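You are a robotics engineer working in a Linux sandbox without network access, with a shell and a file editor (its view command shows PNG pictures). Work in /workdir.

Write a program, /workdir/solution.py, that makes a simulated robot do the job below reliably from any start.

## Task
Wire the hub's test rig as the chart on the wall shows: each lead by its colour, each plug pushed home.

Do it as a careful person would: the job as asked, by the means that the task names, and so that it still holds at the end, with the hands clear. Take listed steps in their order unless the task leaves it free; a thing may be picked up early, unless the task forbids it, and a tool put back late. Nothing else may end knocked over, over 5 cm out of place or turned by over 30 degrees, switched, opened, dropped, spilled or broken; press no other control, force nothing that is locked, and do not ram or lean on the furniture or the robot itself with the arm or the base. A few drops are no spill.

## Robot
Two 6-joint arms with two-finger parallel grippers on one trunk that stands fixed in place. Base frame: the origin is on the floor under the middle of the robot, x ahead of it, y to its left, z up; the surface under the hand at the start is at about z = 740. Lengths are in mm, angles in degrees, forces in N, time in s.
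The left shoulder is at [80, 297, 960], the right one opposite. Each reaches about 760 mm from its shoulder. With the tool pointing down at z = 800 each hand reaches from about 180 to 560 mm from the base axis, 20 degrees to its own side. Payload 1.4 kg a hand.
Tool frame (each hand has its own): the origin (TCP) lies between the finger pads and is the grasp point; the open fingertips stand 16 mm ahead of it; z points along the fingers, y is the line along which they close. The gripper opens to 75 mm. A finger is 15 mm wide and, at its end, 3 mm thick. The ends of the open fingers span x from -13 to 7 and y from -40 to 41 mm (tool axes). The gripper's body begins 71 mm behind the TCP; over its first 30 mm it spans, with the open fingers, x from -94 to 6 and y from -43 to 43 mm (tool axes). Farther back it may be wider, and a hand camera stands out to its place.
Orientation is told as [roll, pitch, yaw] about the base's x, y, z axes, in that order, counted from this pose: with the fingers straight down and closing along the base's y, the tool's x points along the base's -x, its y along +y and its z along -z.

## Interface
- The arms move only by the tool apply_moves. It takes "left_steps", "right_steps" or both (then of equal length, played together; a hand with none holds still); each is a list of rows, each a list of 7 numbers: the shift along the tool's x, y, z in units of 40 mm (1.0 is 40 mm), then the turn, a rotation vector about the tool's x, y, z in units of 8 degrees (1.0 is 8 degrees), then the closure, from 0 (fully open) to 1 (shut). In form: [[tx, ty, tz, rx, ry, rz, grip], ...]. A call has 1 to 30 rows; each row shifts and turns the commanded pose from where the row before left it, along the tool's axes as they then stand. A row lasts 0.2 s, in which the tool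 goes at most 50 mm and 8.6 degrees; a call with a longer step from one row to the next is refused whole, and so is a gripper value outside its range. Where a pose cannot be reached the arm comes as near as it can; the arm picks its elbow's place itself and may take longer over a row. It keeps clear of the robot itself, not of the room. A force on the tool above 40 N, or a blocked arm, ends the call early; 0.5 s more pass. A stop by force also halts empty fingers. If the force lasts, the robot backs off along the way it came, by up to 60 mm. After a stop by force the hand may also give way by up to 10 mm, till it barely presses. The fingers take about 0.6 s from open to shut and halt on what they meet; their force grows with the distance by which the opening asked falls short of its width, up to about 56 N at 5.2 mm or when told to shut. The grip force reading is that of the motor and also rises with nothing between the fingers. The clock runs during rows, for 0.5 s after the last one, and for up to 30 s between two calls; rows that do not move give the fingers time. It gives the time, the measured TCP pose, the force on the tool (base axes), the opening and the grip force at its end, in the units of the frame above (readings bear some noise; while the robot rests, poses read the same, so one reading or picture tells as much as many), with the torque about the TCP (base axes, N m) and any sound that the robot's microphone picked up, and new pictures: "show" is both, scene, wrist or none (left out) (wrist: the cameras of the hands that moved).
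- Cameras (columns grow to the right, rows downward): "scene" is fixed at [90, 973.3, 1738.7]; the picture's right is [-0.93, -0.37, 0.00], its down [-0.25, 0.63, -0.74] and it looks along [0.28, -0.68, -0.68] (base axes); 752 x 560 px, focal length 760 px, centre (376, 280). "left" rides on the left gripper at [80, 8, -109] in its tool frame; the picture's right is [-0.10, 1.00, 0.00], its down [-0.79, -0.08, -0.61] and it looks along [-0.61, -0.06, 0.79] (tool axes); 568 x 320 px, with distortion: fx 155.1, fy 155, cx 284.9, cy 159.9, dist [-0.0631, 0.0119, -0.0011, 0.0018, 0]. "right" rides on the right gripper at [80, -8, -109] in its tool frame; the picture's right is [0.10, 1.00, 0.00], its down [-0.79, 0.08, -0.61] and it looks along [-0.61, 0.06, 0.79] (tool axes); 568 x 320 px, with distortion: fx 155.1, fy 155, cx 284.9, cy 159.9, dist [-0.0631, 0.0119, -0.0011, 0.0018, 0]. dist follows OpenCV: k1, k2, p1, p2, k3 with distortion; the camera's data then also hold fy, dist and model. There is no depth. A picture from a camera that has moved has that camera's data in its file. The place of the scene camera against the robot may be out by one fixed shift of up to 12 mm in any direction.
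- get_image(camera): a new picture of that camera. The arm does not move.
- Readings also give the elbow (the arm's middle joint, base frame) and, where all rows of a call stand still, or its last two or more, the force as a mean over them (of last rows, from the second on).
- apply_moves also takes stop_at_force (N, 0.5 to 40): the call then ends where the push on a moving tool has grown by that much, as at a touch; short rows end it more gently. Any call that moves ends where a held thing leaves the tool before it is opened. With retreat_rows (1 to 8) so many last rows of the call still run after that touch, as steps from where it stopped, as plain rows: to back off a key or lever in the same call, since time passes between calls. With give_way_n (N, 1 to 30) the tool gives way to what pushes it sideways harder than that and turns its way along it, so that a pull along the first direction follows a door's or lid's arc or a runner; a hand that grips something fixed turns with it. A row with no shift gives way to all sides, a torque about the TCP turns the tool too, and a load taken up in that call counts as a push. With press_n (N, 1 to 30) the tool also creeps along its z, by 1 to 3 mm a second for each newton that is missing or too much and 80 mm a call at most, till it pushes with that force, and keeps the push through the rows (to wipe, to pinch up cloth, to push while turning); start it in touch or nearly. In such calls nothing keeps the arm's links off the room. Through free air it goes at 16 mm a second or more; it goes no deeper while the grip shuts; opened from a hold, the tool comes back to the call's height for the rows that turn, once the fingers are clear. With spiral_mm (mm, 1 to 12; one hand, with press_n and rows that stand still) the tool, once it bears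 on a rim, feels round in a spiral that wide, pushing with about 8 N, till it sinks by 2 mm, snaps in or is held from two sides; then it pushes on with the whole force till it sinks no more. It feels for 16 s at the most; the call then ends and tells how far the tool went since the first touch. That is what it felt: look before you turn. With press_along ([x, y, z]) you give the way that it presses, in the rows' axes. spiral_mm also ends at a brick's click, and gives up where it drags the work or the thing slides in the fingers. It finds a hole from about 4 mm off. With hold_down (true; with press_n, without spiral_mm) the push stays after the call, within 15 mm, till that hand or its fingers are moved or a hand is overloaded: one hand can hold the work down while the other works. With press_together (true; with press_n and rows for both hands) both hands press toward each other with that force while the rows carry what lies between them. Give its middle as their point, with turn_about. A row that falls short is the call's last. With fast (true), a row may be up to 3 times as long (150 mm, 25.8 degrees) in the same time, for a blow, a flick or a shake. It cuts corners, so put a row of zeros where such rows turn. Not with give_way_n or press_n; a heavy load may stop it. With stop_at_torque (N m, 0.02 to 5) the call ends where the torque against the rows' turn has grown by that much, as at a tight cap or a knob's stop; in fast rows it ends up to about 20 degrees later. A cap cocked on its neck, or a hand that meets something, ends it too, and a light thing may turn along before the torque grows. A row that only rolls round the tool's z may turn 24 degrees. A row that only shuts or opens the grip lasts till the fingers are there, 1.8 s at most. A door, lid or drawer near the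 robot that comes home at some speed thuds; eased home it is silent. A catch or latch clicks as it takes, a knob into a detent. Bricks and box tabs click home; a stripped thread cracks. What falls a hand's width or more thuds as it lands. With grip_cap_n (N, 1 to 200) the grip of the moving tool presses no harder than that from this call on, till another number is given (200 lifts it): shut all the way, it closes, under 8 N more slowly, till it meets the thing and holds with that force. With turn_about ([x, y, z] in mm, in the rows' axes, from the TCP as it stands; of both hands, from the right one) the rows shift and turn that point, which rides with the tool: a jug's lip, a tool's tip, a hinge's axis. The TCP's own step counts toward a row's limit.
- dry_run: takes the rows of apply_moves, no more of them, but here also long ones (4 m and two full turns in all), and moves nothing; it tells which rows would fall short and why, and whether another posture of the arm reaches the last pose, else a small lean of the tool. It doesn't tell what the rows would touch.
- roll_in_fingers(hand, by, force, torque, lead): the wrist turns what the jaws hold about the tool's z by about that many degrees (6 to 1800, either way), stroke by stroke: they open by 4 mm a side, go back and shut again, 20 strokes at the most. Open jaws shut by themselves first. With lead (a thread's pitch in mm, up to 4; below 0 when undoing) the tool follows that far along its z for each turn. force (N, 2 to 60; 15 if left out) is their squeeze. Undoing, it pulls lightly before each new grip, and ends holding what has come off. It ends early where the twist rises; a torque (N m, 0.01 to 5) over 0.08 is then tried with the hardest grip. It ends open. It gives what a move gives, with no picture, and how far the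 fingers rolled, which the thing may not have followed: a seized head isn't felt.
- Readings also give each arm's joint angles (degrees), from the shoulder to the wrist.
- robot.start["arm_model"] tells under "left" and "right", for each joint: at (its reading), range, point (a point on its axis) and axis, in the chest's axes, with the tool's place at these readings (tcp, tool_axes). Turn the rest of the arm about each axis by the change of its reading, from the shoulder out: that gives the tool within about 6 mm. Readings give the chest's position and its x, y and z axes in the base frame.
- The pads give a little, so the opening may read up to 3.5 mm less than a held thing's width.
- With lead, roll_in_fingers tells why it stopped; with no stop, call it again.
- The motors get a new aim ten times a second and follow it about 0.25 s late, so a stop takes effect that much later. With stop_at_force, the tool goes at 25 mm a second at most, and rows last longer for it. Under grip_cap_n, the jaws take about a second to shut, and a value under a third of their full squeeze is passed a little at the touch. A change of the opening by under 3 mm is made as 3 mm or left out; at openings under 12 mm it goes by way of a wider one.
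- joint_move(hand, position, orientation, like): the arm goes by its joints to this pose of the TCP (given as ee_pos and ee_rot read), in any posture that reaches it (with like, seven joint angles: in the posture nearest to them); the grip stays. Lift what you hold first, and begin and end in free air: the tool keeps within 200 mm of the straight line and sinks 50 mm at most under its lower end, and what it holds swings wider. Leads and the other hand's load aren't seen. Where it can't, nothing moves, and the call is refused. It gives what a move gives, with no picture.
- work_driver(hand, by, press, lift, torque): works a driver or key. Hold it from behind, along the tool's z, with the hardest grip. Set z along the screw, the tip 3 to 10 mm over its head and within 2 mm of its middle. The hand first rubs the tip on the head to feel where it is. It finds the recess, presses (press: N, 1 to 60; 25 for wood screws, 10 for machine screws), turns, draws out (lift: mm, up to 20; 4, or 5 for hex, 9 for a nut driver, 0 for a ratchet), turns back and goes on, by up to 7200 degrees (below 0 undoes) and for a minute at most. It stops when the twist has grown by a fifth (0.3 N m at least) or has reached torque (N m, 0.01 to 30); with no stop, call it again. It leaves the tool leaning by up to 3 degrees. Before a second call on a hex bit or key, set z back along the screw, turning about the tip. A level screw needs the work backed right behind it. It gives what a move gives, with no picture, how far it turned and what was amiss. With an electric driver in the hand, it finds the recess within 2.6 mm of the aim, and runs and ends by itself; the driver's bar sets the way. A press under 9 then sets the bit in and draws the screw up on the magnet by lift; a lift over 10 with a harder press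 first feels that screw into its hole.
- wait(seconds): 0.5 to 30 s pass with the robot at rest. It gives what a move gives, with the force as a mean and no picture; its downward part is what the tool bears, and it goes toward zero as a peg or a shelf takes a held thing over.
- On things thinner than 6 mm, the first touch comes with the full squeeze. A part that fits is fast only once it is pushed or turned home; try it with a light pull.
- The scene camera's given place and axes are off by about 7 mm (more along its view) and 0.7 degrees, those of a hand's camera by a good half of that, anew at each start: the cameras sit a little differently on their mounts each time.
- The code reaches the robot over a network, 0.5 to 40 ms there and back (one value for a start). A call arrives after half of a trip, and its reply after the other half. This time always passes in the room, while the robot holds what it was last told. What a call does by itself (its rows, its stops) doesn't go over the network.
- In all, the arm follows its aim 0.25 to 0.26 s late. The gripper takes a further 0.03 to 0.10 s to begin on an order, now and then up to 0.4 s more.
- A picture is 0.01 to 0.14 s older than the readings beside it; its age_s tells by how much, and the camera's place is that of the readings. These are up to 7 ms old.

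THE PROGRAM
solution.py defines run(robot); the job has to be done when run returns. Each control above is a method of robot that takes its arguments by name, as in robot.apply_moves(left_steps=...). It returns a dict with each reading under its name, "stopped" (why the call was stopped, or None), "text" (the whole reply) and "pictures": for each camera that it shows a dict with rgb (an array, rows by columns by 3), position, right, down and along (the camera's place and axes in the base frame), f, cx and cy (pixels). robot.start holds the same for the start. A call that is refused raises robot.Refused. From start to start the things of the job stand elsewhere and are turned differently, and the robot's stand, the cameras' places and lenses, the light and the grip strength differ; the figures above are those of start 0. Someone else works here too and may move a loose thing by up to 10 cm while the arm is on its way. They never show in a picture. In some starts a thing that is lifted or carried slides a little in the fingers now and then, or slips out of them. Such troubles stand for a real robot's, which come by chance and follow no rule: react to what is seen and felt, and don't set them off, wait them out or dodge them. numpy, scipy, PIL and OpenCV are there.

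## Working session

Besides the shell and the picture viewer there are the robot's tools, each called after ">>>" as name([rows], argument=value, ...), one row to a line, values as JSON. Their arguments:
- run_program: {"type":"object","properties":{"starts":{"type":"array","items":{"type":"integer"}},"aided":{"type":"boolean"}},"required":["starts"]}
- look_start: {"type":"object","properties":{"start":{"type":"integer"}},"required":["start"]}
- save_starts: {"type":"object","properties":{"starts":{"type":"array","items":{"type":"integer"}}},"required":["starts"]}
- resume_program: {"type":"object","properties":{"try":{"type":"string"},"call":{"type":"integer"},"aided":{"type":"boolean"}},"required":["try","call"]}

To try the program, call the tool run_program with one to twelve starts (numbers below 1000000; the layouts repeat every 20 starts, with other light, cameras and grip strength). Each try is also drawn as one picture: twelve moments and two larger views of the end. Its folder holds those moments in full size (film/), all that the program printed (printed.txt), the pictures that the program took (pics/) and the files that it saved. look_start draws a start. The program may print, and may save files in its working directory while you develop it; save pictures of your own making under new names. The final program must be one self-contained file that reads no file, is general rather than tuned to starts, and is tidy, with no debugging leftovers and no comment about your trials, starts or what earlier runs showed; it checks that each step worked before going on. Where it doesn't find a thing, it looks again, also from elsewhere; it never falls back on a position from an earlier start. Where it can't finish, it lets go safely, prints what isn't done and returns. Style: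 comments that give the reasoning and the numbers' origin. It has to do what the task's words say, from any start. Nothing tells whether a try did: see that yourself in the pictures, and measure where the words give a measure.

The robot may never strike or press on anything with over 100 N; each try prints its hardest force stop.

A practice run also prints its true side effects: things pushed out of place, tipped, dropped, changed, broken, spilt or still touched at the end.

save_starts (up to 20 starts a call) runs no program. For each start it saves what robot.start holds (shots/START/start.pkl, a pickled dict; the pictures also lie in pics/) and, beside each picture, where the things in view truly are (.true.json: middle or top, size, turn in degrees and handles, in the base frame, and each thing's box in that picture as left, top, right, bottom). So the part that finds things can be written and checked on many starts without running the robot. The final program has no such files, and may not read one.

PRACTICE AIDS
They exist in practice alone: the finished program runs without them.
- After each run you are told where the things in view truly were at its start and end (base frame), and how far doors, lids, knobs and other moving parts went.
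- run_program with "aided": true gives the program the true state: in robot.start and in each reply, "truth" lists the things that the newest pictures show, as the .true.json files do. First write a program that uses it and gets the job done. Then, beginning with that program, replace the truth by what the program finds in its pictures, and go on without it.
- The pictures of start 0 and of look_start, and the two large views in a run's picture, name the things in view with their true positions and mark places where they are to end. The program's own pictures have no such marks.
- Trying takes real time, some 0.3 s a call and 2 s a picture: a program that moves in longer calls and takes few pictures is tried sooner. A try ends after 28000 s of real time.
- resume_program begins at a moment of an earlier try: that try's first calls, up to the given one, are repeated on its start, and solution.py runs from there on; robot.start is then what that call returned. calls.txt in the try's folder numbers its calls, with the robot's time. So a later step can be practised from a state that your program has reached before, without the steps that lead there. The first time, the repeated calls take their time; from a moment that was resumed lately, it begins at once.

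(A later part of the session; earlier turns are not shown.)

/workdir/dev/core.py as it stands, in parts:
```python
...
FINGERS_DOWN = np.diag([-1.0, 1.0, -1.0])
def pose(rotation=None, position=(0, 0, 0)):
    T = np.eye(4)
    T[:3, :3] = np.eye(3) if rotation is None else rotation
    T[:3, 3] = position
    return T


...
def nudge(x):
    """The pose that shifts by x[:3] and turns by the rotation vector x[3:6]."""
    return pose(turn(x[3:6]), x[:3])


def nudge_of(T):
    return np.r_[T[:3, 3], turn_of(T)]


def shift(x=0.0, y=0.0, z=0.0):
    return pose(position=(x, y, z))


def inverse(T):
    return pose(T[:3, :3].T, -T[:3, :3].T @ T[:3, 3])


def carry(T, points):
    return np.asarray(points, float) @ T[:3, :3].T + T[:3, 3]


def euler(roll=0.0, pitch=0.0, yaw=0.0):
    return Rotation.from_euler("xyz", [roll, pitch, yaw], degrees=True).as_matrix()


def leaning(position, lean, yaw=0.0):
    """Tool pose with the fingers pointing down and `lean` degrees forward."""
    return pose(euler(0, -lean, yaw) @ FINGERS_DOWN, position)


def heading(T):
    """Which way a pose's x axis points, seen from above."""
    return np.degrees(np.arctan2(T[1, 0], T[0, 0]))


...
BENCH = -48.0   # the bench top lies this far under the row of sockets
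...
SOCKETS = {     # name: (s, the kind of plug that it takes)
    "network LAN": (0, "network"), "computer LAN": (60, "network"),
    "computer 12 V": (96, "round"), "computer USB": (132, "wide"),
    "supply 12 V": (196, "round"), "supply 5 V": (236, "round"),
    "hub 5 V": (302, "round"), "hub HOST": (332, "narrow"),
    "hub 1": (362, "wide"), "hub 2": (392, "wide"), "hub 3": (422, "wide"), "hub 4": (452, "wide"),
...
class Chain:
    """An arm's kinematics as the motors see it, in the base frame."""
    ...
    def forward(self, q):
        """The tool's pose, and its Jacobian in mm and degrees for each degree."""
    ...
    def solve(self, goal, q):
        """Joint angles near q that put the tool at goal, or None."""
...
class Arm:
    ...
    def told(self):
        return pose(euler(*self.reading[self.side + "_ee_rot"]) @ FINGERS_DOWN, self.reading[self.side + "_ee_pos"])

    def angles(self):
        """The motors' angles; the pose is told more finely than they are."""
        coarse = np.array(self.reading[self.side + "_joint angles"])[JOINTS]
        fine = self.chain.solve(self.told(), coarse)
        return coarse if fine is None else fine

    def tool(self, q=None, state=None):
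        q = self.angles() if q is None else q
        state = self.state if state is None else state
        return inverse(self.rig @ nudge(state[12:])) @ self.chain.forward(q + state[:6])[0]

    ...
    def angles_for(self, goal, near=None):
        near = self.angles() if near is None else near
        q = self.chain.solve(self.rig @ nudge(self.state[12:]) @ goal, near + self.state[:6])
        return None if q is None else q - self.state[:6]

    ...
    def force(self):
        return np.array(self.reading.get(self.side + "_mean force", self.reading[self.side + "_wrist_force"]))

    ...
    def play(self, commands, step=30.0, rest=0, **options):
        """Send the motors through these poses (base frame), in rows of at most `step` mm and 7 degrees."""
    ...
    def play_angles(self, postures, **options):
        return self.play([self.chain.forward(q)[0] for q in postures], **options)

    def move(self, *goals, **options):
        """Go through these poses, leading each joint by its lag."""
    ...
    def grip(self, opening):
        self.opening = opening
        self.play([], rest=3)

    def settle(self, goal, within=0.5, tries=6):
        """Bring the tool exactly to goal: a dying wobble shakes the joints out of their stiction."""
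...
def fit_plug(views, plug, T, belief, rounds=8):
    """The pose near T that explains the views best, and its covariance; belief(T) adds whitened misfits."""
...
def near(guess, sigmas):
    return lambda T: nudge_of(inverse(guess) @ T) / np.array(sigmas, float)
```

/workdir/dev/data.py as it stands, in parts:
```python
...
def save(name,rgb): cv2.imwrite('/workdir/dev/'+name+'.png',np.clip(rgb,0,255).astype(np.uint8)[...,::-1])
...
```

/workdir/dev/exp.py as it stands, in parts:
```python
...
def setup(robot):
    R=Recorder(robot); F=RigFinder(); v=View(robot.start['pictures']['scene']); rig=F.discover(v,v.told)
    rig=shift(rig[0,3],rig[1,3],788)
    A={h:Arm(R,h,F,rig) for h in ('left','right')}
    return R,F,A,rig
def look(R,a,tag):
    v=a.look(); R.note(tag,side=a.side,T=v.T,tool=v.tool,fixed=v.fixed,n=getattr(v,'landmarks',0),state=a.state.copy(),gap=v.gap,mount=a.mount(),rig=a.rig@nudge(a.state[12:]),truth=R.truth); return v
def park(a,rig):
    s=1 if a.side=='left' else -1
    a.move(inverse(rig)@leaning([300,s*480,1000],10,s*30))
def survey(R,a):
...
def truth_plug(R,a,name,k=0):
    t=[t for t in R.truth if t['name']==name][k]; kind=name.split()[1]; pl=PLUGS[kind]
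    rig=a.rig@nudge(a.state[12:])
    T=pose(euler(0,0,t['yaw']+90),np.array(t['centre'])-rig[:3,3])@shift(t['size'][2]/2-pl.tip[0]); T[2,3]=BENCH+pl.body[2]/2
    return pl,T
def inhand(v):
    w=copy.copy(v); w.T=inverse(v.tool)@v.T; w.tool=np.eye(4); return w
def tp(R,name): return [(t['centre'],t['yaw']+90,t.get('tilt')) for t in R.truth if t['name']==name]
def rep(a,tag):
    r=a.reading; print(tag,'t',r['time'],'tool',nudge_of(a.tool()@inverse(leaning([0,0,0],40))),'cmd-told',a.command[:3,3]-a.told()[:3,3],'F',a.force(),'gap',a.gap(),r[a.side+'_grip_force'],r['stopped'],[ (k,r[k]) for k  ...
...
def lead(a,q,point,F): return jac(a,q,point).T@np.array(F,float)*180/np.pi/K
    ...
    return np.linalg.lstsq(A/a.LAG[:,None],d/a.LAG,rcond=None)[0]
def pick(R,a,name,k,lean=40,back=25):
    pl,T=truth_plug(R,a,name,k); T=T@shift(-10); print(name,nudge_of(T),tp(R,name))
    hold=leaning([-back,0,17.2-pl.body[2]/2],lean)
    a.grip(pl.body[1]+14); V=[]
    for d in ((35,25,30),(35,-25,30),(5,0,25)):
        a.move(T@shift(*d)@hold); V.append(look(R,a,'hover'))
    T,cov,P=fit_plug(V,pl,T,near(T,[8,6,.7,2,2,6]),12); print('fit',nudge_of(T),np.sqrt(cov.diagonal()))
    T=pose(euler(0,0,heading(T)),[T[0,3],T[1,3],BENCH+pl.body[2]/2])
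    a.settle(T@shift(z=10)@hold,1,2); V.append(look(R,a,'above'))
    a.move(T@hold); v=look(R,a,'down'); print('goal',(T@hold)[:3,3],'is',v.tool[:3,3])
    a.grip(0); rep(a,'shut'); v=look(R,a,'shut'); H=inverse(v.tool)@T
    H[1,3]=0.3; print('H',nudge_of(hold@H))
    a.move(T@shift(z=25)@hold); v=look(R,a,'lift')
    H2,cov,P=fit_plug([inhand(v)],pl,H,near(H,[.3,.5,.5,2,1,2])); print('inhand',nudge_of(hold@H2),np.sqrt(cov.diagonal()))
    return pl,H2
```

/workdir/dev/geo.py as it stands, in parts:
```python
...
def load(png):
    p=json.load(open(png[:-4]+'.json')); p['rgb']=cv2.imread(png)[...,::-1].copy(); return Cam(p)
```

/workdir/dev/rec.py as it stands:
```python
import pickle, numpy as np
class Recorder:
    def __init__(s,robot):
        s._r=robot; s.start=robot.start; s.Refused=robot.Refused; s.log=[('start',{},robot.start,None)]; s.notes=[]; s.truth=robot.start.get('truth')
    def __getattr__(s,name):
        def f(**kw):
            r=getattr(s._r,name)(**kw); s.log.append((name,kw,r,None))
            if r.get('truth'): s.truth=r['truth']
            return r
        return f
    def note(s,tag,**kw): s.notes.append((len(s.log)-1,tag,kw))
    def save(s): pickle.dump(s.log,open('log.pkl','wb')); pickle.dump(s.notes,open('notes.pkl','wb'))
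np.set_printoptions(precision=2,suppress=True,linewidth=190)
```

```bash
cd /workdir; python - <<'E'
s=open('dev/exp.py').read()
s=s[:s.index('def pick(')]+'''def resync(a,goal=None):
    g=a.told() if goal is None else a.chain.forward(a.angles_for(goal))[0]
    a.reading=a.robot.joint_move(hand=a.side,position=g[:3,3].tolist(),orientation=Rotation.from_matrix(g[:3,:3]@FINGERS_DOWN).as_euler('xyz',degrees=True).tolist(),like=a.reading[a.side+'_joint angles']); a.command=g
def lying(pl,T,sz=.3):
    return lambda X:np.r_[(X[:2,3]-T[:2,3])/10,(X[2,3]-BENCH-pl.body[2]/2)/sz*3,X[2,0]/np.radians(.3),X[2,1]/np.radians(.3),(heading(inverse(T)@X))/10]
def odd(a): return [l for l in a.reading['text'].split('\\n') if not l.startswith(('left_','right_','chest','time','left j','right j','stops so'))]
def pick(R,a,name,k,lean=40,back=25):
    pl,T=truth_plug(R,a,name,k); T[:2,3]+=(a.rig@nudge(a.state[12:]))[:2,3]-R.rigtrue; print(name,nudge_of(T),tp(R,name))
    hold=leaning([-back,0,17.2-pl.body[2]/2],lean)
    a.grip(pl.body[1]+14); V=[]
    for dy in (40,-40):
        a.move(leaning([min(T[0,3]+50,-50),T[1,3]+dy,20],25)); V.append(look(R,a,'hover'))
    T,cov,P=fit_plug(V,pl,T,lying(pl,T),12); print('fit',nudge_of(T),np.sqrt(cov.diagonal()))
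    T=pose(euler(0,0,heading(T)),[T[0,3],T[1,3],BENCH+pl.body[2]/2])
    a.move(T@shift(z=25)@hold); V.append(look(R,a,'above'))
    a.settle(T@shift(z=8)@hold,1,2); V.append(look(R,a,'above'))
    a.move(T@hold); v=look(R,a,'down'); print('goal',(T@hold)[:3,3],'is',v.tool[:3,3],odd(a))
    a.grip(0); rep(a,'shut'); v=look(R,a,'shut'); H=inverse(v.tool)@T
    H[1,3]=0.3; print('H',nudge_of(hold@H))
    a.move(T@shift(z=25)@hold); v=look(R,a,'lift')
    H2,cov,P=fit_plug([inhand(v)],pl,H,near(H,[.05,.5,.05,.5,.05,.5])); print('inhand',nudge_of(hold@H2),np.sqrt(cov.diagonal()))
    return pl,H2
'''
open('dev/exp.py','w').write(s)
E
cat > solution.py <<'E'
import sys; sys.path.insert(0,'/workdir/dev')
from exp import *
def run(robot):
    R,F,A,rig=setup(robot); sys.stdout=open('out.txt','w'); R.rigtrue=np.array([492.8,437])
    try:
        park(A['right'],rig); a=A['left']; survey(R,a)
        for name,k,sock in (('grey wide plug',0,'computer USB'),('white round plug',1,'hub 5 V'),('green narrow plug',0,'hub HOST'),('orange network plug',0,'network LAN')):
            pl,H=pick(R,a,name,k); S=shift(0,-SOCKETS[sock][0],0)
            a.move(shift(z=30)@a.tool(),S@shift(-45)@inverse(H)); v=look(R,a,'far')
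            a.move(S@shift(-pl.tip[0]-10)@inverse(H)); v=look(R,a,'near')
            tip=carry(H,[pl.tip[0],0,0])
            def say(tag):
                v=look(R,a,'push'); p=nudge_of(inverse(S)@v.tool@H@shift(pl.tip[0]))
                print(tag,'read',a.force(),'tip',p,tp(R,name)[k:k+1],odd(a)); return p
            for dy,dz in ((3,0),(0,3),(0,-3),(2,0),(0,2),(0,-2),(-1.3,0),(0,1.2),(0,-1.2),(0,0)):
                G=S@shift(-pl.tip[0]-3,dy,dz)@inverse(H)
                a.settle(G,.6,2); look(R,a,'near'); say(f'--- {dy} {dz}')
                q0=a.angles_for(shift(3)@G)
                for f in (4,10):
                    a.play_angles([q0+lead(a,q0,tip,[f,0,0])],step=8,rest=2); p=say(f)
                if p[0]>2 or (dy,dz)==(0,0): break
                a.play_angles([q0],step=10); a.move(shift(-4)@G)
            for f in (14,18,22,26):
                g=a.chain.forward(q0+lead(a,q0,tip,[f,0,0]))[0]
                a.play([g],step=8,rest=3,press_n=f-6,press_along=(a.command[:3,:3].T@[1,0,0]).tolist(),**({'hold_down':True} if 'grey' not in name else {})); o=odd(a); say(f)
                if o: break
            a.play([],rest=3); say('rest')
            a.play_angles([a.angles()],step=10,rest=2); say('relax')
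            a.grip(pl.body[1]+8); say('open')
            a.move(shift(-10,0,30)@a.tool()); resync(a); look(R,a,'after'); print(tp(R,name))
        a.move(leaning([-150,-100,100],20))
    finally: R.save(); sys.stdout.flush()
E
```

```text
(no output)
```

>>> run_program(starts=[0], aided=true)

```text
start 0: the program ran to its end; ended at 697 s after 475 calls; force stops 0; side effects: none; picture: runs/013_start0/film.png
truly, at the start (base frame, mm): black test lead middle [289.0, 411.0, 743.0]; black round plug middle [388.0, 429.0, 745.0], turned -90.0 degrees; black round plug middle [377.0, 388.0, 745.0], turned -89.0 degrees; orange test lead middle [282.0, 359.0, 744.0]; orange network plug middle [377.0, 343.0, 746.0], turned -110.0 degrees; orange network plug middle [363.0, 305.0, 746.0], turned -113.0 degrees; grey test lead middle [278.0, 231.0, 742.0]; grey wide plug middle [388.0, 227.0, 744.0], turned -103.0 degrees; grey narrow plug middle [378.0, 188.0, 743.0], turned -103.0 degrees; white test lead middle [353.0, 138.0, 742.0]; white round plug middle [448.0, 129.0, 745.0], turned -107.0 degrees; white round plug middle [437.0, 91.0, 745.0], turned -107.0 degrees; green test lead middle [252.0, 79.0, 742.0]; green wide plug middle [362.0, 73.0, 744.0], turned -103.0 degrees; green narrow plug middle [352.0, 35.0, 743.0], turned -103.0 degrees; red test lead middle [314.0, -99.0, 743.0]
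truly, at the end (base frame, mm): black test lead middle [382.0, 467.0, 747.0]; black round plug middle [458.0, 427.0, 745.0], turned -136.0 degrees; black round plug middle [462.0, 409.0, 746.0], turned -124.0 degrees; orange test lead middle [361.0, 424.0, 756.0]; orange network plug middle [479.0, 437.0, 787.0], turned -90.0 degrees; orange network plug middle [369.0, 308.0, 746.0], turned -159.0 degrees; grey test lead middle [352.0, 306.0, 752.0]; grey wide plug middle [477.0, 305.0, 787.0], turned -91.0 degrees; white test lead middle [373.0, 152.0, 745.0]; white round plug middle [463.0, 130.0, 745.0], turned -116.0 degrees; white round plug middle [463.0, 133.0, 755.0], turned -90.0 degrees; green test lead middle [363.0, 139.0, 743.0]; green narrow plug middle [468.0, 111.0, 744.0], turned -101.0 degrees; red test lead middle [314.0, -99.0, 743.0]; red wide plug middle [410.0, -44.0, 744.0], turned -68.0 degrees; red narrow plug middle [421.0, -81.0, 743.0], turned -78.0 degrees
```

```bash
cd /workdir; sed 's/  */ /g; s/\.0,/,/g' runs/013_start0/out.txt | cut -c1-220
```

```text
fingers True [ 0.15 0.05 0.54 -1.12 0.24 4.54 -0.1 -3.26 1.64 -0.02 0.4 0.11 -11.2 -0.51 -4.75 0.08 0.58 -0.15]
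grey wide plug [ -90.38 -213.33 -44.2 0. 0. -13. ] [([388, 227, 744.0], -13, 90)]
fit [ -89.85 -213.46 -44.23 -0.66 -0.99 -13.13] [0.05 0.05 0.08 0.26 0.18 0.12]
goal [-114.2 -207.78 -30.8 ] is [-114.38 -206.86 -31.28] []
shut t 34.0 tool [-113.9 -207.35 -31.14 -0.24 -0.14 -13.03] cmd-told [-2.96 -0.91 -3.41] F [0.52 0.69 2.56] gap 14.8 55.4 None []
H [-0.33 0.3 0.34 0.13 0.15 -0.13]
inhand [-0.31 0.32 0.39 0.15 0.17 -0.14] [0.05 0.23 0.05 0.49 0.05 0.41]
--- 3 0 read [ 0.9 0.3 -1. ] tip [-3.54 4.74 -1.2 -0.14 0.25 0.34] [([467, 310, 787.0], 1, 90)] []
4 read [-5.93 0.28 -0.07] tip [-1.86 4.84 0.08 -0.01 0. 0.21] [([469, 310, 788.0], 1, 91)] []
10 read [-11.83 0.31 -0.52] tip [-1.84 4.88 0.17 -0.02 0.03 0.23] [([469, 310, 789.0], 1, 91)] []
--- 0 3 read [ 0.5 -0.1 0.1] tip [-2.09 -0. 2.68 0.24 0.01 -0.08] [([468, 305, 791.0], 0, 91)] []
4 read [-7.63 -0.57 0.32] tip [-2.01 0.02 2.73 0.22 -0.06 -0.1 ] [([468, 305, 791.0], 0, 91)] []
10 read [-11.69 -0.14 -0.39] tip [-1.89 0.09 2.79 0.2 -0.19 -0.15] [([468, 305, 791.0], 0, 91)] []
--- 0 -3 read [-1.6 0.6 1.7] tip [-1.03 0.38 -0.7 0.15 -0.18 -0.11] [([470, 305, 788.0], 0, 91)] []
4 read [-5.31 -0.32 -0.07] tip [-0.72 0.37 -0.6 0.08 -0.2 -0.06] [([470, 305, 788.0], 0, 91)] []
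10 read [-7.56 -0.57 -3.54] tip [ 0.19 0.27 -0.53 -0. -0.51 0. ] [([471, 305, 788.0], 0, 91)] []
--- 2 0 read [-0.3 -0.9 -0.6] tip [-2.04 4.69 0.54 0.3 0.06 0.54] [([469, 310, 789.0], 1, 91)] []
4 read [-6.91 -0.06 2.26] tip [-1.88 4.7 0.52 0.31 0. 0.44] [([469, 310, 789.0], 1, 91)] []
10 read [-11.55 -0.03 1. ] tip [-1.94 4.62 0.54 0.31 0.02 0.49] [([469, 309, 789.0], 1, 91)] []
--- 0 2 read [-0.6 -0.1 0.4] tip [-2.01 -0.57 1.87 0.13 0.05 -0.2 ] [([469, 305, 790.0], 0, 90)] []
4 read [-5.03 -0.16 -0.19] tip [-1.91 -0.57 1.86 0.02 -0.05 -0.06] [([469, 304, 790.0], 0, 90)] []
10 read [-12.17 -0.17 -1.51] tip [-1.42 -0.57 1.45 0.01 -0.1 -0.06] [([469, 304, 790.0], 0, 90)] []
--- 0 -2 read [-2.2 -1.7 0.2] tip [-2.38 1.23 -0.11 0.28 -0.15 0.16] [([468, 306, 788.0], 0, 90)] []
4 read [-9.41 -0.62 2.27] tip [-1.12 0.67 -0.18 0.17 -0.22 0.08] [([469, 306, 788.0], 0, 90)] []
10 read [-11.43 -0.23 -0.58] tip [ 0.6 0.2 -0.15 0.04 -0.51 -0.03] [([471, 305, 788.0], 0, 90)] []
--- -1.3 0 read [ 1.3 -0.6 0.2] tip [-1.83 0.12 -0.17 0.21 -0.03 0.13] [([469, 305, 788.0], 0, 90)] []
4 read [-6.72 -0.06 -0.99] tip [-1.08 0.09 -0.09 0.17 -0.08 0.15] [([469, 305, 788.0], 0, 90)] []
10 read [-11.07 0.07 -1.95] tip [ 0.34 -0.05 -0.11 0.12 -0.42 0.17] [([471, 305, 788.0], 0, 90)] []
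--- 0 1.2 read [-0.7 0.2 -0.3] tip [-2.41 0.84 0.22 0.04 0.08 0.16] [([468, 306, 788.0], 0, 90)] []
4 read [-4.47 -0.61 -0.25] tip [-1.25 0.8 -0.08 0.04 0. 0.16] [([469, 306, 788.0], 0, 90)] []
10 read [-9.56 -0.47 -2.33] tip [ 0.14 0.34 0.01 -0.09 -0.32 0.11] [([471, 305, 788.0], 0, 90)] []
--- 0 -1.2 read [-0.4 0. 0.8] tip [-1.49 1.07 -0.82 0.15 -0.05 0.17] [([469, 306, 787.0], 0, 91)] []
4 read [-7.81 -0.45 0.03] tip [-1.27 0.94 -0.81 0.1 -0.09 0.15] [([469, 306, 788.0], 0, 91)] []
10 read [-12.03 0.07 -0.07] tip [ 0.67 0.21 -0.8 -0.05 -0.55 0.08] [([471, 305, 787.0], 0, 92)] []
--- 0 0 read [ 0.6 0.1 -0.8] tip [-2.11 0.74 -1.8 0.13 0.06 0.23] [([468, 306, 787.0], 0, 93)] []
4 read [-6.06 -0.29 -1.27] tip [-1.7 0.73 -1.73 0.1 0.11 0.24] [([469, 306, 787.0], 0, 93)] []
10 read [-9.08 -0.3 -4.47] tip [ 0.15 0.42 -1.63 0.01 -0.43 0.16] [([470, 305, 787.0], 0, 93)] []
14 read [-15.94 -0.13 -2.17] tip [ 2.62 0.09 -1.75 -0.08 -0.27 0.18] [([473, 305, 787.0], 0, 93)] []
18 read [-20.91 0.24 -0.55] tip [ 6.68 0.09 -1.53 -0.12 -0.1 0.24] [([477, 305, 787.0], 0, 93)] ['heard: snap', 'stopped in row 8 (left hand): the arm was blocked; the commanded pose is now the measured one']
rest read [ 1.7 0.08 -2.04] tip [ 6.77 0.11 -1.53 -0.12 -0.11 0.22] [([477, 305, 787.0], 0, 93)] []
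relax read [ 1.01 -0.01 -1.17] tip [ 6.77 0.12 -1.53 -0.12 -0.12 0.22] [([477, 305, 787.0], 0, 93)] []
open read [ 0.49 -0.19 0.3 ] tip [10.88 0.21 1.4 -0.11 -1.26 0.2 ] [([477, 305, 787.0], 0, 93)] []
[([477, 305, 787.0], 0, 93)]
white round plug [ -41.46 -350.39 -43.2 0. 0. -17. ] [([448, 129, 745.0], -17, 90), ([437, 91, 745.0], -17, 90)]
fit [ -41.18 -349.83 -42.91 -0.07 -0.12 -17.31] [0.13 0.07 0.08 0.3 0.22 0.16]
goal [ -65.04 -342.39 -30.8 ] is [ -64.26 -342.99 -29.45] []
shut t 235.2 tool [ -64.55 -342.39 -30.55 -0.13 -0.17 -17.4 ] cmd-told [-1.29 -0.74 -4.6 ] F [-0.85 0.25 1.43] gap 8.3 56.0 None []
H [-0.68 0.3 -0.41 0.06 0.24 0.11]
inhand [-0.68 0.15 -0.42 0.1 0.24 0. ] [0.05 0.17 0.05 0.5 0.05 0.31]
--- 3 0 read [0.7 0.4 0. ] tip [-3.04 3.61 -0.59 0.02 0.26 0.01] [([467, 139, 788.0], 0, 90)] []
4 read [-6.92 1.69 -0.57] tip [-1.2 2.44 0.8 -0.26 -0.15 -0.01] [([469, 137, 789.0], 0, 90)] []
10 read [-9.65 0.78 -2.12] tip [-1.08 2.15 0.89 -0.34 -0.21 0.04] [([469, 137, 789.0], 0, 90)] []
--- 0 3 read [ 1.8 -1.1 -0.9] tip [-2.12 1.29 3.23 0.07 -0.19 0.17] [([468, 136, 791.0], 0, 90)] []
4 read [-6.63 1.34 -0.29] tip [-1.67 1.05 3.66 0.06 -0.27 0.13] [([468, 136, 792.0], 0, 90)] []
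10 read [-11.37 0.85 -0.26] tip [-1.59 1.08 3.79 0.04 -0.33 0.15] [([468, 136, 792.0], 0, 90)] []
--- 0 -3 read [ 0.1 0.5 -1.1] tip [-1.64 2.06 -3.69 -0. -0.04 0.13] [([468, 137, 784.0], 0, 90)] []
4 read [-5.88 1.75 -1.32] tip [-1.62 2. -3.4 -0.02 0.07 0.25] [([468, 137, 785.0], 0, 90)] []
10 read [-10.46 1.49 -1.79] tip [-1.6 1.95 -3.26 -0.01 0.03 0.29] [([468, 137, 785.0], 0, 90)] []
--- 2 0 read [-1.1 0.9 -0.9] tip [-1.73 4.03 0.09 -0. -0.1 0.48] [([468, 139, 788.0], 0, 90)] []
4 read [-5.66 0.8 -0.2 ] tip [-1.64 3.94 0.33 0.25 -0.06 0.16] [([468, 139, 788.0], 0, 90)] []
10 read [-10.84 0.77 -1.24] tip [-1.55 3.99 0.45 0.29 -0.14 0.1 ] [([468, 139, 788.0], 0, 90)] []
--- 0 2 read [-0.5 0. -0.3] tip [-1.74 3. 1.53 0.17 0.08 0.4 ] [([468, 138, 790.0], 0, 90)] []
4 read [-6.17 1.93 -1.33] tip [-1.55 2.84 1.79 0.15 0.04 0.41] [([468, 138, 790.0], 0, 90)] []
10 read [-9.68 1.18 -1.66] tip [-1.56 2.75 2.02 0.22 0.09 0.35] [([468, 138, 790.0], 0, 90)] []
--- 0 -2 read [-2. 0.9 -1.6] tip [-1.54 0.38 -1.32 -0.24 -0.14 0.05] [([468, 135, 787.0], -1, 93)] []
4 read [-4.64 0.44 -1.52] tip [-1.19 0.35 -1.17 -0.18 -0.12 0.03] [([469, 135, 787.0], -1, 93)] []
10 read [-8.88 1.12 -2.47] tip [ 1.05 0.34 -1.17 -0.12 -0.7 0.04] [([471, 135, 787.0], -1, 93)] []
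--- -1.3 0 read [0.5 0. 0. ] tip [-1.85 1.5 0.27 -0. 0.02 0.33] [([468, 136, 788.0], 0, 90)] []
4 read [-6.75 2.91 -1.1 ] tip [-1.38 0.4 0.51 -0.01 0.05 0.18] [([468, 135, 788.0], 0, 89)] []
10 read [-8.74 0.85 -3.31] tip [ 0.24 0.37 0.66 0.1 -0.24 0.18] [([470, 135, 788.0], 0, 89)] []
--- 0 1.2 read [ 0.7 0.5 -0.6] tip [-1.72 3.45 2.08 0.13 -0.13 0.75] [([468, 138, 790.0], 0, 89)] []
4 read [-5.77 1.5 -0.37] tip [-1.47 3.34 2.51 0.39 -0.12 0.44] [([468, 138, 790.0], 0, 89)] []
10 read [-10.33 1.67 -1.62] tip [-1.43 3.28 2.58 0.5 -0.16 0.27] [([468, 138, 790.0], 0, 89)] []
--- 0 -1.2 read [-0.4 0.5 -0.7] tip [-1.63 2.43 -1.44 -0.03 -0. 0.55] [([468, 137, 786.0], 0, 89)] []
4 read [-5.13 1.65 -0.91] tip [-0.36 0.23 -0.05 -0.32 -0.28 0.24] [([469, 135, 788.0], 0, 90)] []
10 read [-8.27 0.32 -2.96] tip [ 0.73 0.23 0.13 -0.11 -0.44 0.06] [([470, 135, 788.0], 0, 91)] []
--- 0 0 read [ 0.8 -0.3 -0.3] tip [-1.14 2.6 0.36 0.14 -0.04 0.19] [([469, 137, 788.0], 0, 90)] []
4 read [-5.64 1.23 -1.47] tip [-0.68 1.84 0.94 0.12 -0.18 0.15] [([469, 137, 789.0], 0, 90)] []
10 read [-8.52 0.62 -2.94] tip [-0.29 0.74 1.53 -0.04 -0.07 0.06] [([469, 136, 790.0], 0, 90)] []
14 read [-15.16 1.17 -1.39] tip [ 3.42 0.21 1.56 0.06 -0.17 -0.01] [([473, 135, 789.0], 0, 87)] []
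18 read [-19.97 2.22 -1.75] tip [ 1.14 0.19 0.72 0.25 0.94 -0.41] [([471, 135, 789.0], 0, 88)] ['stopped in row 8 (left hand): the arm was blocked; the commanded pose is now the measured one']
rest read [-0.32 -0.34 -0.13] tip [ 1.5 0.13 0.65 0.28 0.84 -0.3 ] [([471, 135, 789.0], 0, 88)] []
relax read [-0.92 -0.7 0.66] tip [ 1.49 0.11 0.66 0.28 0.85 -0.3 ] [([471, 135, 789.0], 0, 88)] []
open read [-1.4 0.41 0.56] tip [ 2.03 1.41 0.96 0.55 0.71 -0.05] [([471, 135, 787.0], 0, 93)] []
[([462, 132, 745.0], -28, 90), ([471, 135, 787.0], 0, 93)]
green narrow plug [-125.02 -405.64 -44.85 0. 0. -13. ] [([352, 35, 743.0], -13, 90)]
fit [-124.48 -405.08 -45.06 0.03 -0.61 -13.24] [0.06 0.05 0.08 0.29 0.19 0.12]
goal [-148.82 -399.36 -30.8 ] is [-149.81 -400.2 -31.33] []
shut t 431.2 tool [-148.62 -400.49 -31.19 -0.19 -0.08 -13.3 ] cmd-told [ 0.83 1.71 -3.65] F [-1.19 0.61 2.12] gap 11.2 55.5 None []
H [0. 0.3 0.19 0.2 0.13 0.11]
inhand [ 0.02 -0.08 0.25 0.27 0.15 -0.12] [0.05 0.23 0.05 0.49 0.05 0.35]
--- 3 0 read [-1.2 0.7 -0.1] tip [-2.73 4.15 -0.44 -0.01 -0.03 0.15] [([469, 109, 788.0], 1, 90)] []
4 read [-5.01 0.81 -0.11] tip [-2.07 3.72 0.35 0. -0.04 0.13] [([470, 109, 789.0], 0, 90)] []
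10 read [-9.84 0.65 -0.15] tip [-2.03 3.74 0.43 0.08 -0.11 0.03] [([470, 109, 789.0], 0, 90)] []
--- 0 3 read [ 0.2 -0.4 -2.2] tip [-2.1 2.82 1.17 0.19 0.22 0.42] [([470, 108, 790.0], 1, 90)] []
4 read [-4.69 0.82 -1.32] tip [-2.03 2.83 1.26 0.25 0.15 0.38] [([470, 108, 790.0], 1, 90)] []
10 read [-10.17 0.85 -1.82] tip [-2.06 2.78 1.31 0.35 0.19 0.23] [([470, 108, 790.0], 0, 90)] []
--- 0 -3 read [-1.9 1.9 -0.7] tip [-2.12 2.09 -4.2 0.03 0.15 0.32] [([470, 107, 784.0], 0, 90)] []
4 read [-5.73 1.29 -0.43] tip [-2.04 2.08 -4.13 0.09 0.07 0.24] [([470, 107, 784.0], 0, 90)] []
10 read [-10.68 0.79 -0.75] tip [-2.04 2.1 -4.02 0.25 0.08 0.05] [([470, 107, 784.0], 0, 90)] []
--- 2 0 read [ 0.5 -0.4 -0.6] tip [-2.09 5.61 -1.8 0.23 0.14 0.48] [([470, 111, 787.0], 0, 90)] []
4 read [-7.01 3.18 -0.42] tip [-2.05 5.66 -1.69 0.31 0.12 0.37] [([470, 111, 787.0], 0, 90)] []
10 read [-8.73 0.32 -1.23] tip [-2.01 5.55 -1.5 0.39 0.08 0.33] [([470, 111, 787.0], 0, 90)] []
--- 0 2 read [ 1.1 -0.5 0.9] tip [-2.08 3.17 1.34 0.24 0.31 0.51] [([470, 108, 790.0], 1, 90)] []
4 read [-7.29 2.09 -0.24] tip [-2.04 3.11 1.35 0.36 0.25 0.33] [([470, 108, 790.0], 0, 90)] []
10 read [-12.16 1.05 0.11] tip [-2.03 3.14 1.37 0.38 0.26 0.23] [([470, 108, 790.0], 0, 90)] []
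--- 0 -2 read [-1.4 -0.4 -0.1] tip [-2.11 3.04 -3.28 0.27 0.27 0.55] [([470, 108, 785.0], 1, 90)] []
4 read [-5.26 0.39 1.38] tip [-2.06 3.01 -3.19 0.46 0.21 0.31] [([470, 108, 785.0], 0, 90)] []
10 read [-11.59 1.87 0.19] tip [-1.99 3.02 -3.16 0.56 0.15 0.14] [([470, 108, 785.0], 0, 90)] []
--- -1.3 0 read [ 1.4 -0.7 0.5] tip [-2.05 2.23 -1.63 0.35 0.29 0.47] [([470, 107, 787.0], 0, 90)] []
4 read [-7.62 2.83 1.03] tip [-2.02 2.13 -1.56 0.35 0.23 0.48] [([470, 107, 787.0], 0, 90)] []
10 read [-13.86 2.94 1.36] tip [-1.99 2.12 -1.55 0.46 0.18 0.33] [([470, 107, 787.0], 0, 90)] []
--- 0 1.2 read [-0.8 1.2 -1. ] tip [-2.06 2.84 0.26 0.13 0.33 0.43] [([470, 108, 789.0], 0, 90)] []
4 read [-7.49 2.52 1.12] tip [-2. 2.79 0.29 0.29 0.2 0.39] [([470, 108, 789.0], 0, 90)] []
10 read [-11.33 1.3 0.8 ] tip [-1.98 2.77 0.29 0.44 0.14 0.25] [([470, 108, 789.0], 0, 90)] []
--- 0 -1.2 read [-2.5 1.9 -0.3] tip [-2.01 2.03 -1.77 -0.02 -0.07 0.27] [([470, 107, 787.0], 0, 90)] []
4 read [-6.57 1.88 1.64] tip [-2.03 1.99 -1.5 0.08 0.14 0.27] [([470, 107, 787.0], 0, 90)] []
10 read [-13.72 2.87 0.97] tip [-2.02 1.94 -1.5 0.18 0.08 0.18] [([470, 107, 787.0], 0, 90)] []
--- 0 0 read [-0.4 0.5 0.4] tip [-2.06 3.29 -2.65 0.43 0.46 0.46] [([470, 108, 786.0], 0, 89)] []
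4 read [-5.48 0.56 0.43] tip [-2.01 3.29 -2.58 0.51 0.43 0.35] [([470, 108, 786.0], 0, 89)] []
10 read [-12.04 2.15 0.31] tip [-1.95 3.24 -2.54 0.62 0.32 0.18] [([470, 108, 786.0], 0, 89)] []
14 read [-15.22 1.18 0.8 ] tip [-1.95 3.23 -2.54 0.63 0.32 0.17] [([470, 108, 786.0], 0, 89)] []
18 read [-19.89 1.6 0.68] tip [-1.98 3.26 -2.52 0.67 0.39 0.1 ] [([470, 108, 786.0], 0, 89)] []
22 read [-25.5 1.97 1.74] tip [-1.94 3.23 -2.53 0.69 0.33 0.09] [([470, 108, 786.0], 0, 89)] []
26 read [-29.38 2.98 0.29] tip [-16.93 7.89 -8.81 1.57 4.15 -0.59] [([459, 113, 782.0], 0, 86)] ['stopped in row 7 (left hand): the arm was blocked; the commanded pose is now the measured one']
rest read [-0.81 0.33 0.66] tip [-3.02 4.81 -1.77 0.62 0.89 0.19] [([469, 110, 787.0], 0, 89)] []
relax read [-1.84 -0.38 1.84] tip [-2.01 4.94 -1.88 0.51 0.35 0.36] [([470, 110, 787.0], 0, 89)] []
open read [-1.6 0.92 0.84] tip [ 8.93 1.85 5.62 -0.37 -2.49 0.88] [([468, 111, 744.0], -11, 90)] []
[([468, 111, 744.0], -11, 90)]
orange network plug [-102.55 -98.82 -42.75 0. 0. -20. ] [([377, 343, 746.0], -20, 90), ([364, 305, 746.0], -23, 90)]
fit [-102.59 -97.99 -42.49 -0. 0.2 -19.89] [0.06 0.05 0.07 0.25 0.2 0.11]
goal [-126.1 -89.48 -30.8 ] is [-123.31 -88.84 -28.18] []
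shut t 632.4 tool [-123.79 -88.65 -29.16 0.18 -0.66 -19.78] cmd-told [-6.2 -0.98 -5.97] F [-0.34 0.46 4.47] gap 12.8 55.9 None []
H [-2.25 0.3 -1.83 -0.3 0.61 -0.08]
inhand [-2.25 0.16 -1.83 -0.3 0.61 -0.14] [0.05 0.21 0.05 0.49 0.05 0.4 ]
--- 3 0 read [-1.1 -0.8 -0.2] tip [-3.96 1.41 -0.98 -0.08 0.27 -0.19] [([465, 439, 788.0], -1, 90)] []
4 read [-7.13 -2.3 0.6 ] tip [-2.43 1.82 -0.02 -0.05 0.01 -0.17] [([466, 439, 789.0], 0, 90)] []
10 read [-11.88 -1.56 1.18] tip [-2.02 1.67 0.14 -0.4 -0.14 0.07] [([466, 439, 789.0], 0, 90)] []
--- 0 3 read [-0.7 0.1 -0.9] tip [-2.87 -1.64 3.46 0.13 0.12 -0.35] [([466, 436, 792.0], -1, 90)] []
4 read [-6.98 -1.66 -1.01] tip [-2.35 -1.87 3.53 -0.05 0.01 -0.2 ] [([466, 436, 792.0], 0, 90)] []
10 read [-10.89 -1.84 -0.52] tip [-2.1 -1.86 3.58 -0.26 -0.03 -0.03] [([467, 435, 792.0], 0, 90)] []
--- 0 -3 read [-0.2 0.4 0.9] tip [-1.09 -0.08 -0.76 0.08 -0.45 -0.25] [([468, 437, 788.0], 0, 91)] []
4 read [-6.49 -1.73 -0.43] tip [ 0.12 -0.11 -0.65 -0. -0.54 -0.24] [([469, 437, 788.0], 0, 91)] []
10 read [-6.88 -0.07 -4.34] tip [ 3.78 -0.1 -0.58 0.09 -1.06 -0.37] [([473, 437, 788.0], 0, 91)] []
14 read [-15.44 -1.3 -2.21] tip [ 5.78 -0.15 -0.71 -0.05 -1.28 -0.27] [([475, 437, 787.0], 0, 92)] []
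18 read [-20.16 -2.44 -1.75] tip [10.73 -0.11 -0.59 -0.42 -1.62 -0.25] [([479, 437, 787.0], 0, 92)] ['heard: snap']
rest read [-19.88 -1.34 -1.95] tip [ 9.11 0.44 -0.73 -0.47 -0.99 0.04] [([479, 437, 788.0], 0, 91)] ['stopped in row 3 (left hand): the arm was blocked; the commanded pose is now the measured one']
relax read [ 1.08 0.66 -1.22] tip [ 9.65 0.29 -0.64 -0.48 -1.14 -0.08] [([479, 437, 788.0], 0, 92)] []
open read [-0.55 0.32 0.29] tip [10.1 -0. -0.6 -0.48 -1.19 -0.15] [([479, 437, 787.0], 0, 92)] []
[([479, 437, 787.0], 0, 92), ([369, 308, 746.0], -69, 90)]
```

```bash
cd /workdir/dev; cat > t1.py <<'E'
from data import *
for run in ('009_start0','013_start0'):
  L=pickle.load(open(f'/workdir/runs/{run}/log.pkl','rb'))
  st=L[0][2]; ch=C.Chain(st,'left'); J=C.JOINTS
  told=lambda r:C.pose(C.euler(*r['left_ee_rot'])@C.FINGERS_DOWN,r['left_ee_pos'])
  cmd=told(st); prev=st
  for i,(n,kw,r,_) in enumerate(L):
    if n=='joint_move' and kw['hand']=='left': cmd=C.pose(C.euler(*kw['orientation'])@C.FINGERS_DOWN,kw['position'])
    if n=='apply_moves' and 'left_steps' in kw:
        for row in kw['left_steps']: cmd=cmd@C.nudge(np.r_[np.array(row[:3])*40,np.array(row[3:6])*8])
        ref=prev if r['stopped'] else r
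        e=cmd[:3,3]-told(ref)[:3,3]
        if np.linalg.norm(e)>85:
            q=ch.solve(told(ref),np.array(ref['left_joint angles'])[J]); qc=ch.solve(cmd,q)
            T,Jc=ch.forward(q); F=np.array(r.get('left_mean force',r['left_wrist_force'])); M=np.array(r['left_wrist_torque'])
            tau=-(Jc[:3].T@F*180/np.pi/1000+Jc[3:].T@M)
            if r['stopped'] or 'press_n' in kw or np.linalg.norm(e)>95 or run[2]=='9': print(i,kw.get('press_n'),round(r['time']-prev['time'],1),len(kw['left_steps']),round(np.linalg.norm(e)),(qc-q).round(1),'tau',tau.round(1),F.round(0),'BLOCK' if r['stopped'] else '')
        if r['stopped']: cmd=told(r)
        prev=r
E
python t1.py
```

```text
82 None 1.9 6 94 [  0.   -1.3  -3.3 -13.4  -0.1   0.1] tau [ 0.1 -2.7 -4.7 -2.5 -0.   0. ] [-9.  0. -3.] 
84 None 2.3 6 121 [  0.   -1.7  -4.3 -17.3  -0.2   0.1] tau [ 0.1 -3.9 -6.6 -3.4 -0.1 -0. ] [-13.   0.  -5.] BLOCK
123 None 1.8 6 89 [  1.1  -0.7  -3.6 -12.1  -3.4  -0.8] tau [ 1.9 -2.8 -5.5 -2.9 -0.7 -0.1] [-13.   0.  -2.] 
125 None 2.4 6 113 [  1.4  -1.1  -4.5 -15.6  -4.2  -0.9] tau [ 2.3 -3.1 -6.  -3.1 -0.9 -0. ] [-14.   1.  -2.] BLOCK
164 None 1.7 5 88 [ -2.6  -0.3  -3.9 -11.5   5.3   0.6] tau [-2.6 -1.7 -3.8 -2.4  1.   0. ] [-11.   1.   0.] 
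166 None 1.6 5 109 [ -3.   -0.6  -4.6 -14.5   6.8   0.6] tau [-3.1 -2.1 -4.2 -2.7  1.2 -0. ] [-13.   0.  -0.] 
168 None 2.2 5 131 [ -3.6  -0.9  -5.2 -17.8   8.5   0.6] tau [-3.9 -2.5 -4.8 -2.9  1.4 -0. ] [-15.  -0.  -1.] BLOCK
135 8 2.2 8 121 [  0.   -2.6  -3.6 -17.1  -0.3  -0.1] tau [ 0.  -3.5 -7.2 -3.7 -0.  -0. ] [-16.  -0.  -2.] 
137 12 2.8 8 156 [  0.   -3.1  -4.8 -22.3  -0.3  -0.1] tau [ 0.3 -3.9 -8.9 -4.8 -0.2 -0. ] [-21.   0.  -1.] BLOCK
266 8 2.2 8 104 [ -1.1  -1.8  -2.6 -16.2   4.8   0.2] tau [-2.  -2.9 -6.  -3.3  0.7 -0. ] [-15.   1.  -1.] 
268 12 2.8 8 135 [ -1.6  -2.3  -3.6 -20.9   6.3   0.1] tau [-2.4 -3.9 -8.  -4.4  0.8  0.1] [-20.   2.  -2.] BLOCK
397 8 2.0 7 107 [ -1.6  -1.6  -3.5 -15.6   5.2   0. ] tau [-2.4 -2.  -5.2 -3.   0.8  0. ] [-15.   1.   1.] 
399 12 2.0 7 137 [ -2.1  -2.1  -4.3 -20.2   6.9   0.1] tau [-3.1 -2.7 -6.9 -3.9  1.1 -0. ] [-20.   2.   1.] 
401 16 2.1 7 167 [ -2.6  -2.5  -5.3 -24.6   8.4   0.1] tau [-3.9 -3.  -8.4 -4.9  1.2 -0.1] [-26.   2.   2.] 
403 20 2.6 7 197 [ -3.2  -2.9  -6.2 -29.1  10.2   0.1] tau [ -4.3  -4.3 -10.4  -5.9   1.4   0.1] [-29.   3.   0.] BLOCK
462 8 2.2 8 108 [  1.1  -1.9  -3.4 -15.3  -3.6  -0. ] tau [ 1.5 -3.4 -6.6 -3.5 -0.6 -0.1] [-15.  -1.  -2.] 
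464 12 2.3 8 137 [  1.4  -3.1  -3.5 -20.   -4.4  -0.2] tau [ 1.8 -4.  -8.4 -4.5 -0.7 -0.1] [-20.  -2.  -2.] 
466 None 1.7 3 137 [  1.4  -3.1  -3.5 -20.   -4.4  -0.2] tau [ 2.2 -4.  -8.1 -4.3 -0.8 -0.2] [-20.  -1.  -2.] BLOCK
```

```bash
cd /workdir; cat > solution.py <<'E'
import sys; sys.path.insert(0,'/workdir/dev')
from exp import *
def run(robot):
    R,F,A,rig=setup(robot); sys.stdout=open('out.txt','w'); R.truth0=R.truth
    try:
        park(A['right'],rig)
        for side,ss in (('left',(280,120,-20)),('right',(370,520,670))):
            a=A[side]; survey(R,a); a.grip(10)
            for x,l,S in ((-160,10,ss),(-60,25,ss[::-1])):
                for s in S:
                    a.move(leaning([x,-s,40],l)); v=look(R,a,'scan'); print(side,x,s,v.fixed,odd(a))
            a.move(shift(-60,0,80)@a.tool()); park(a,rig)
        R.get_image(camera='scene')
    finally: R.save(); sys.stdout.flush()
E
```

```text
(no output)
```

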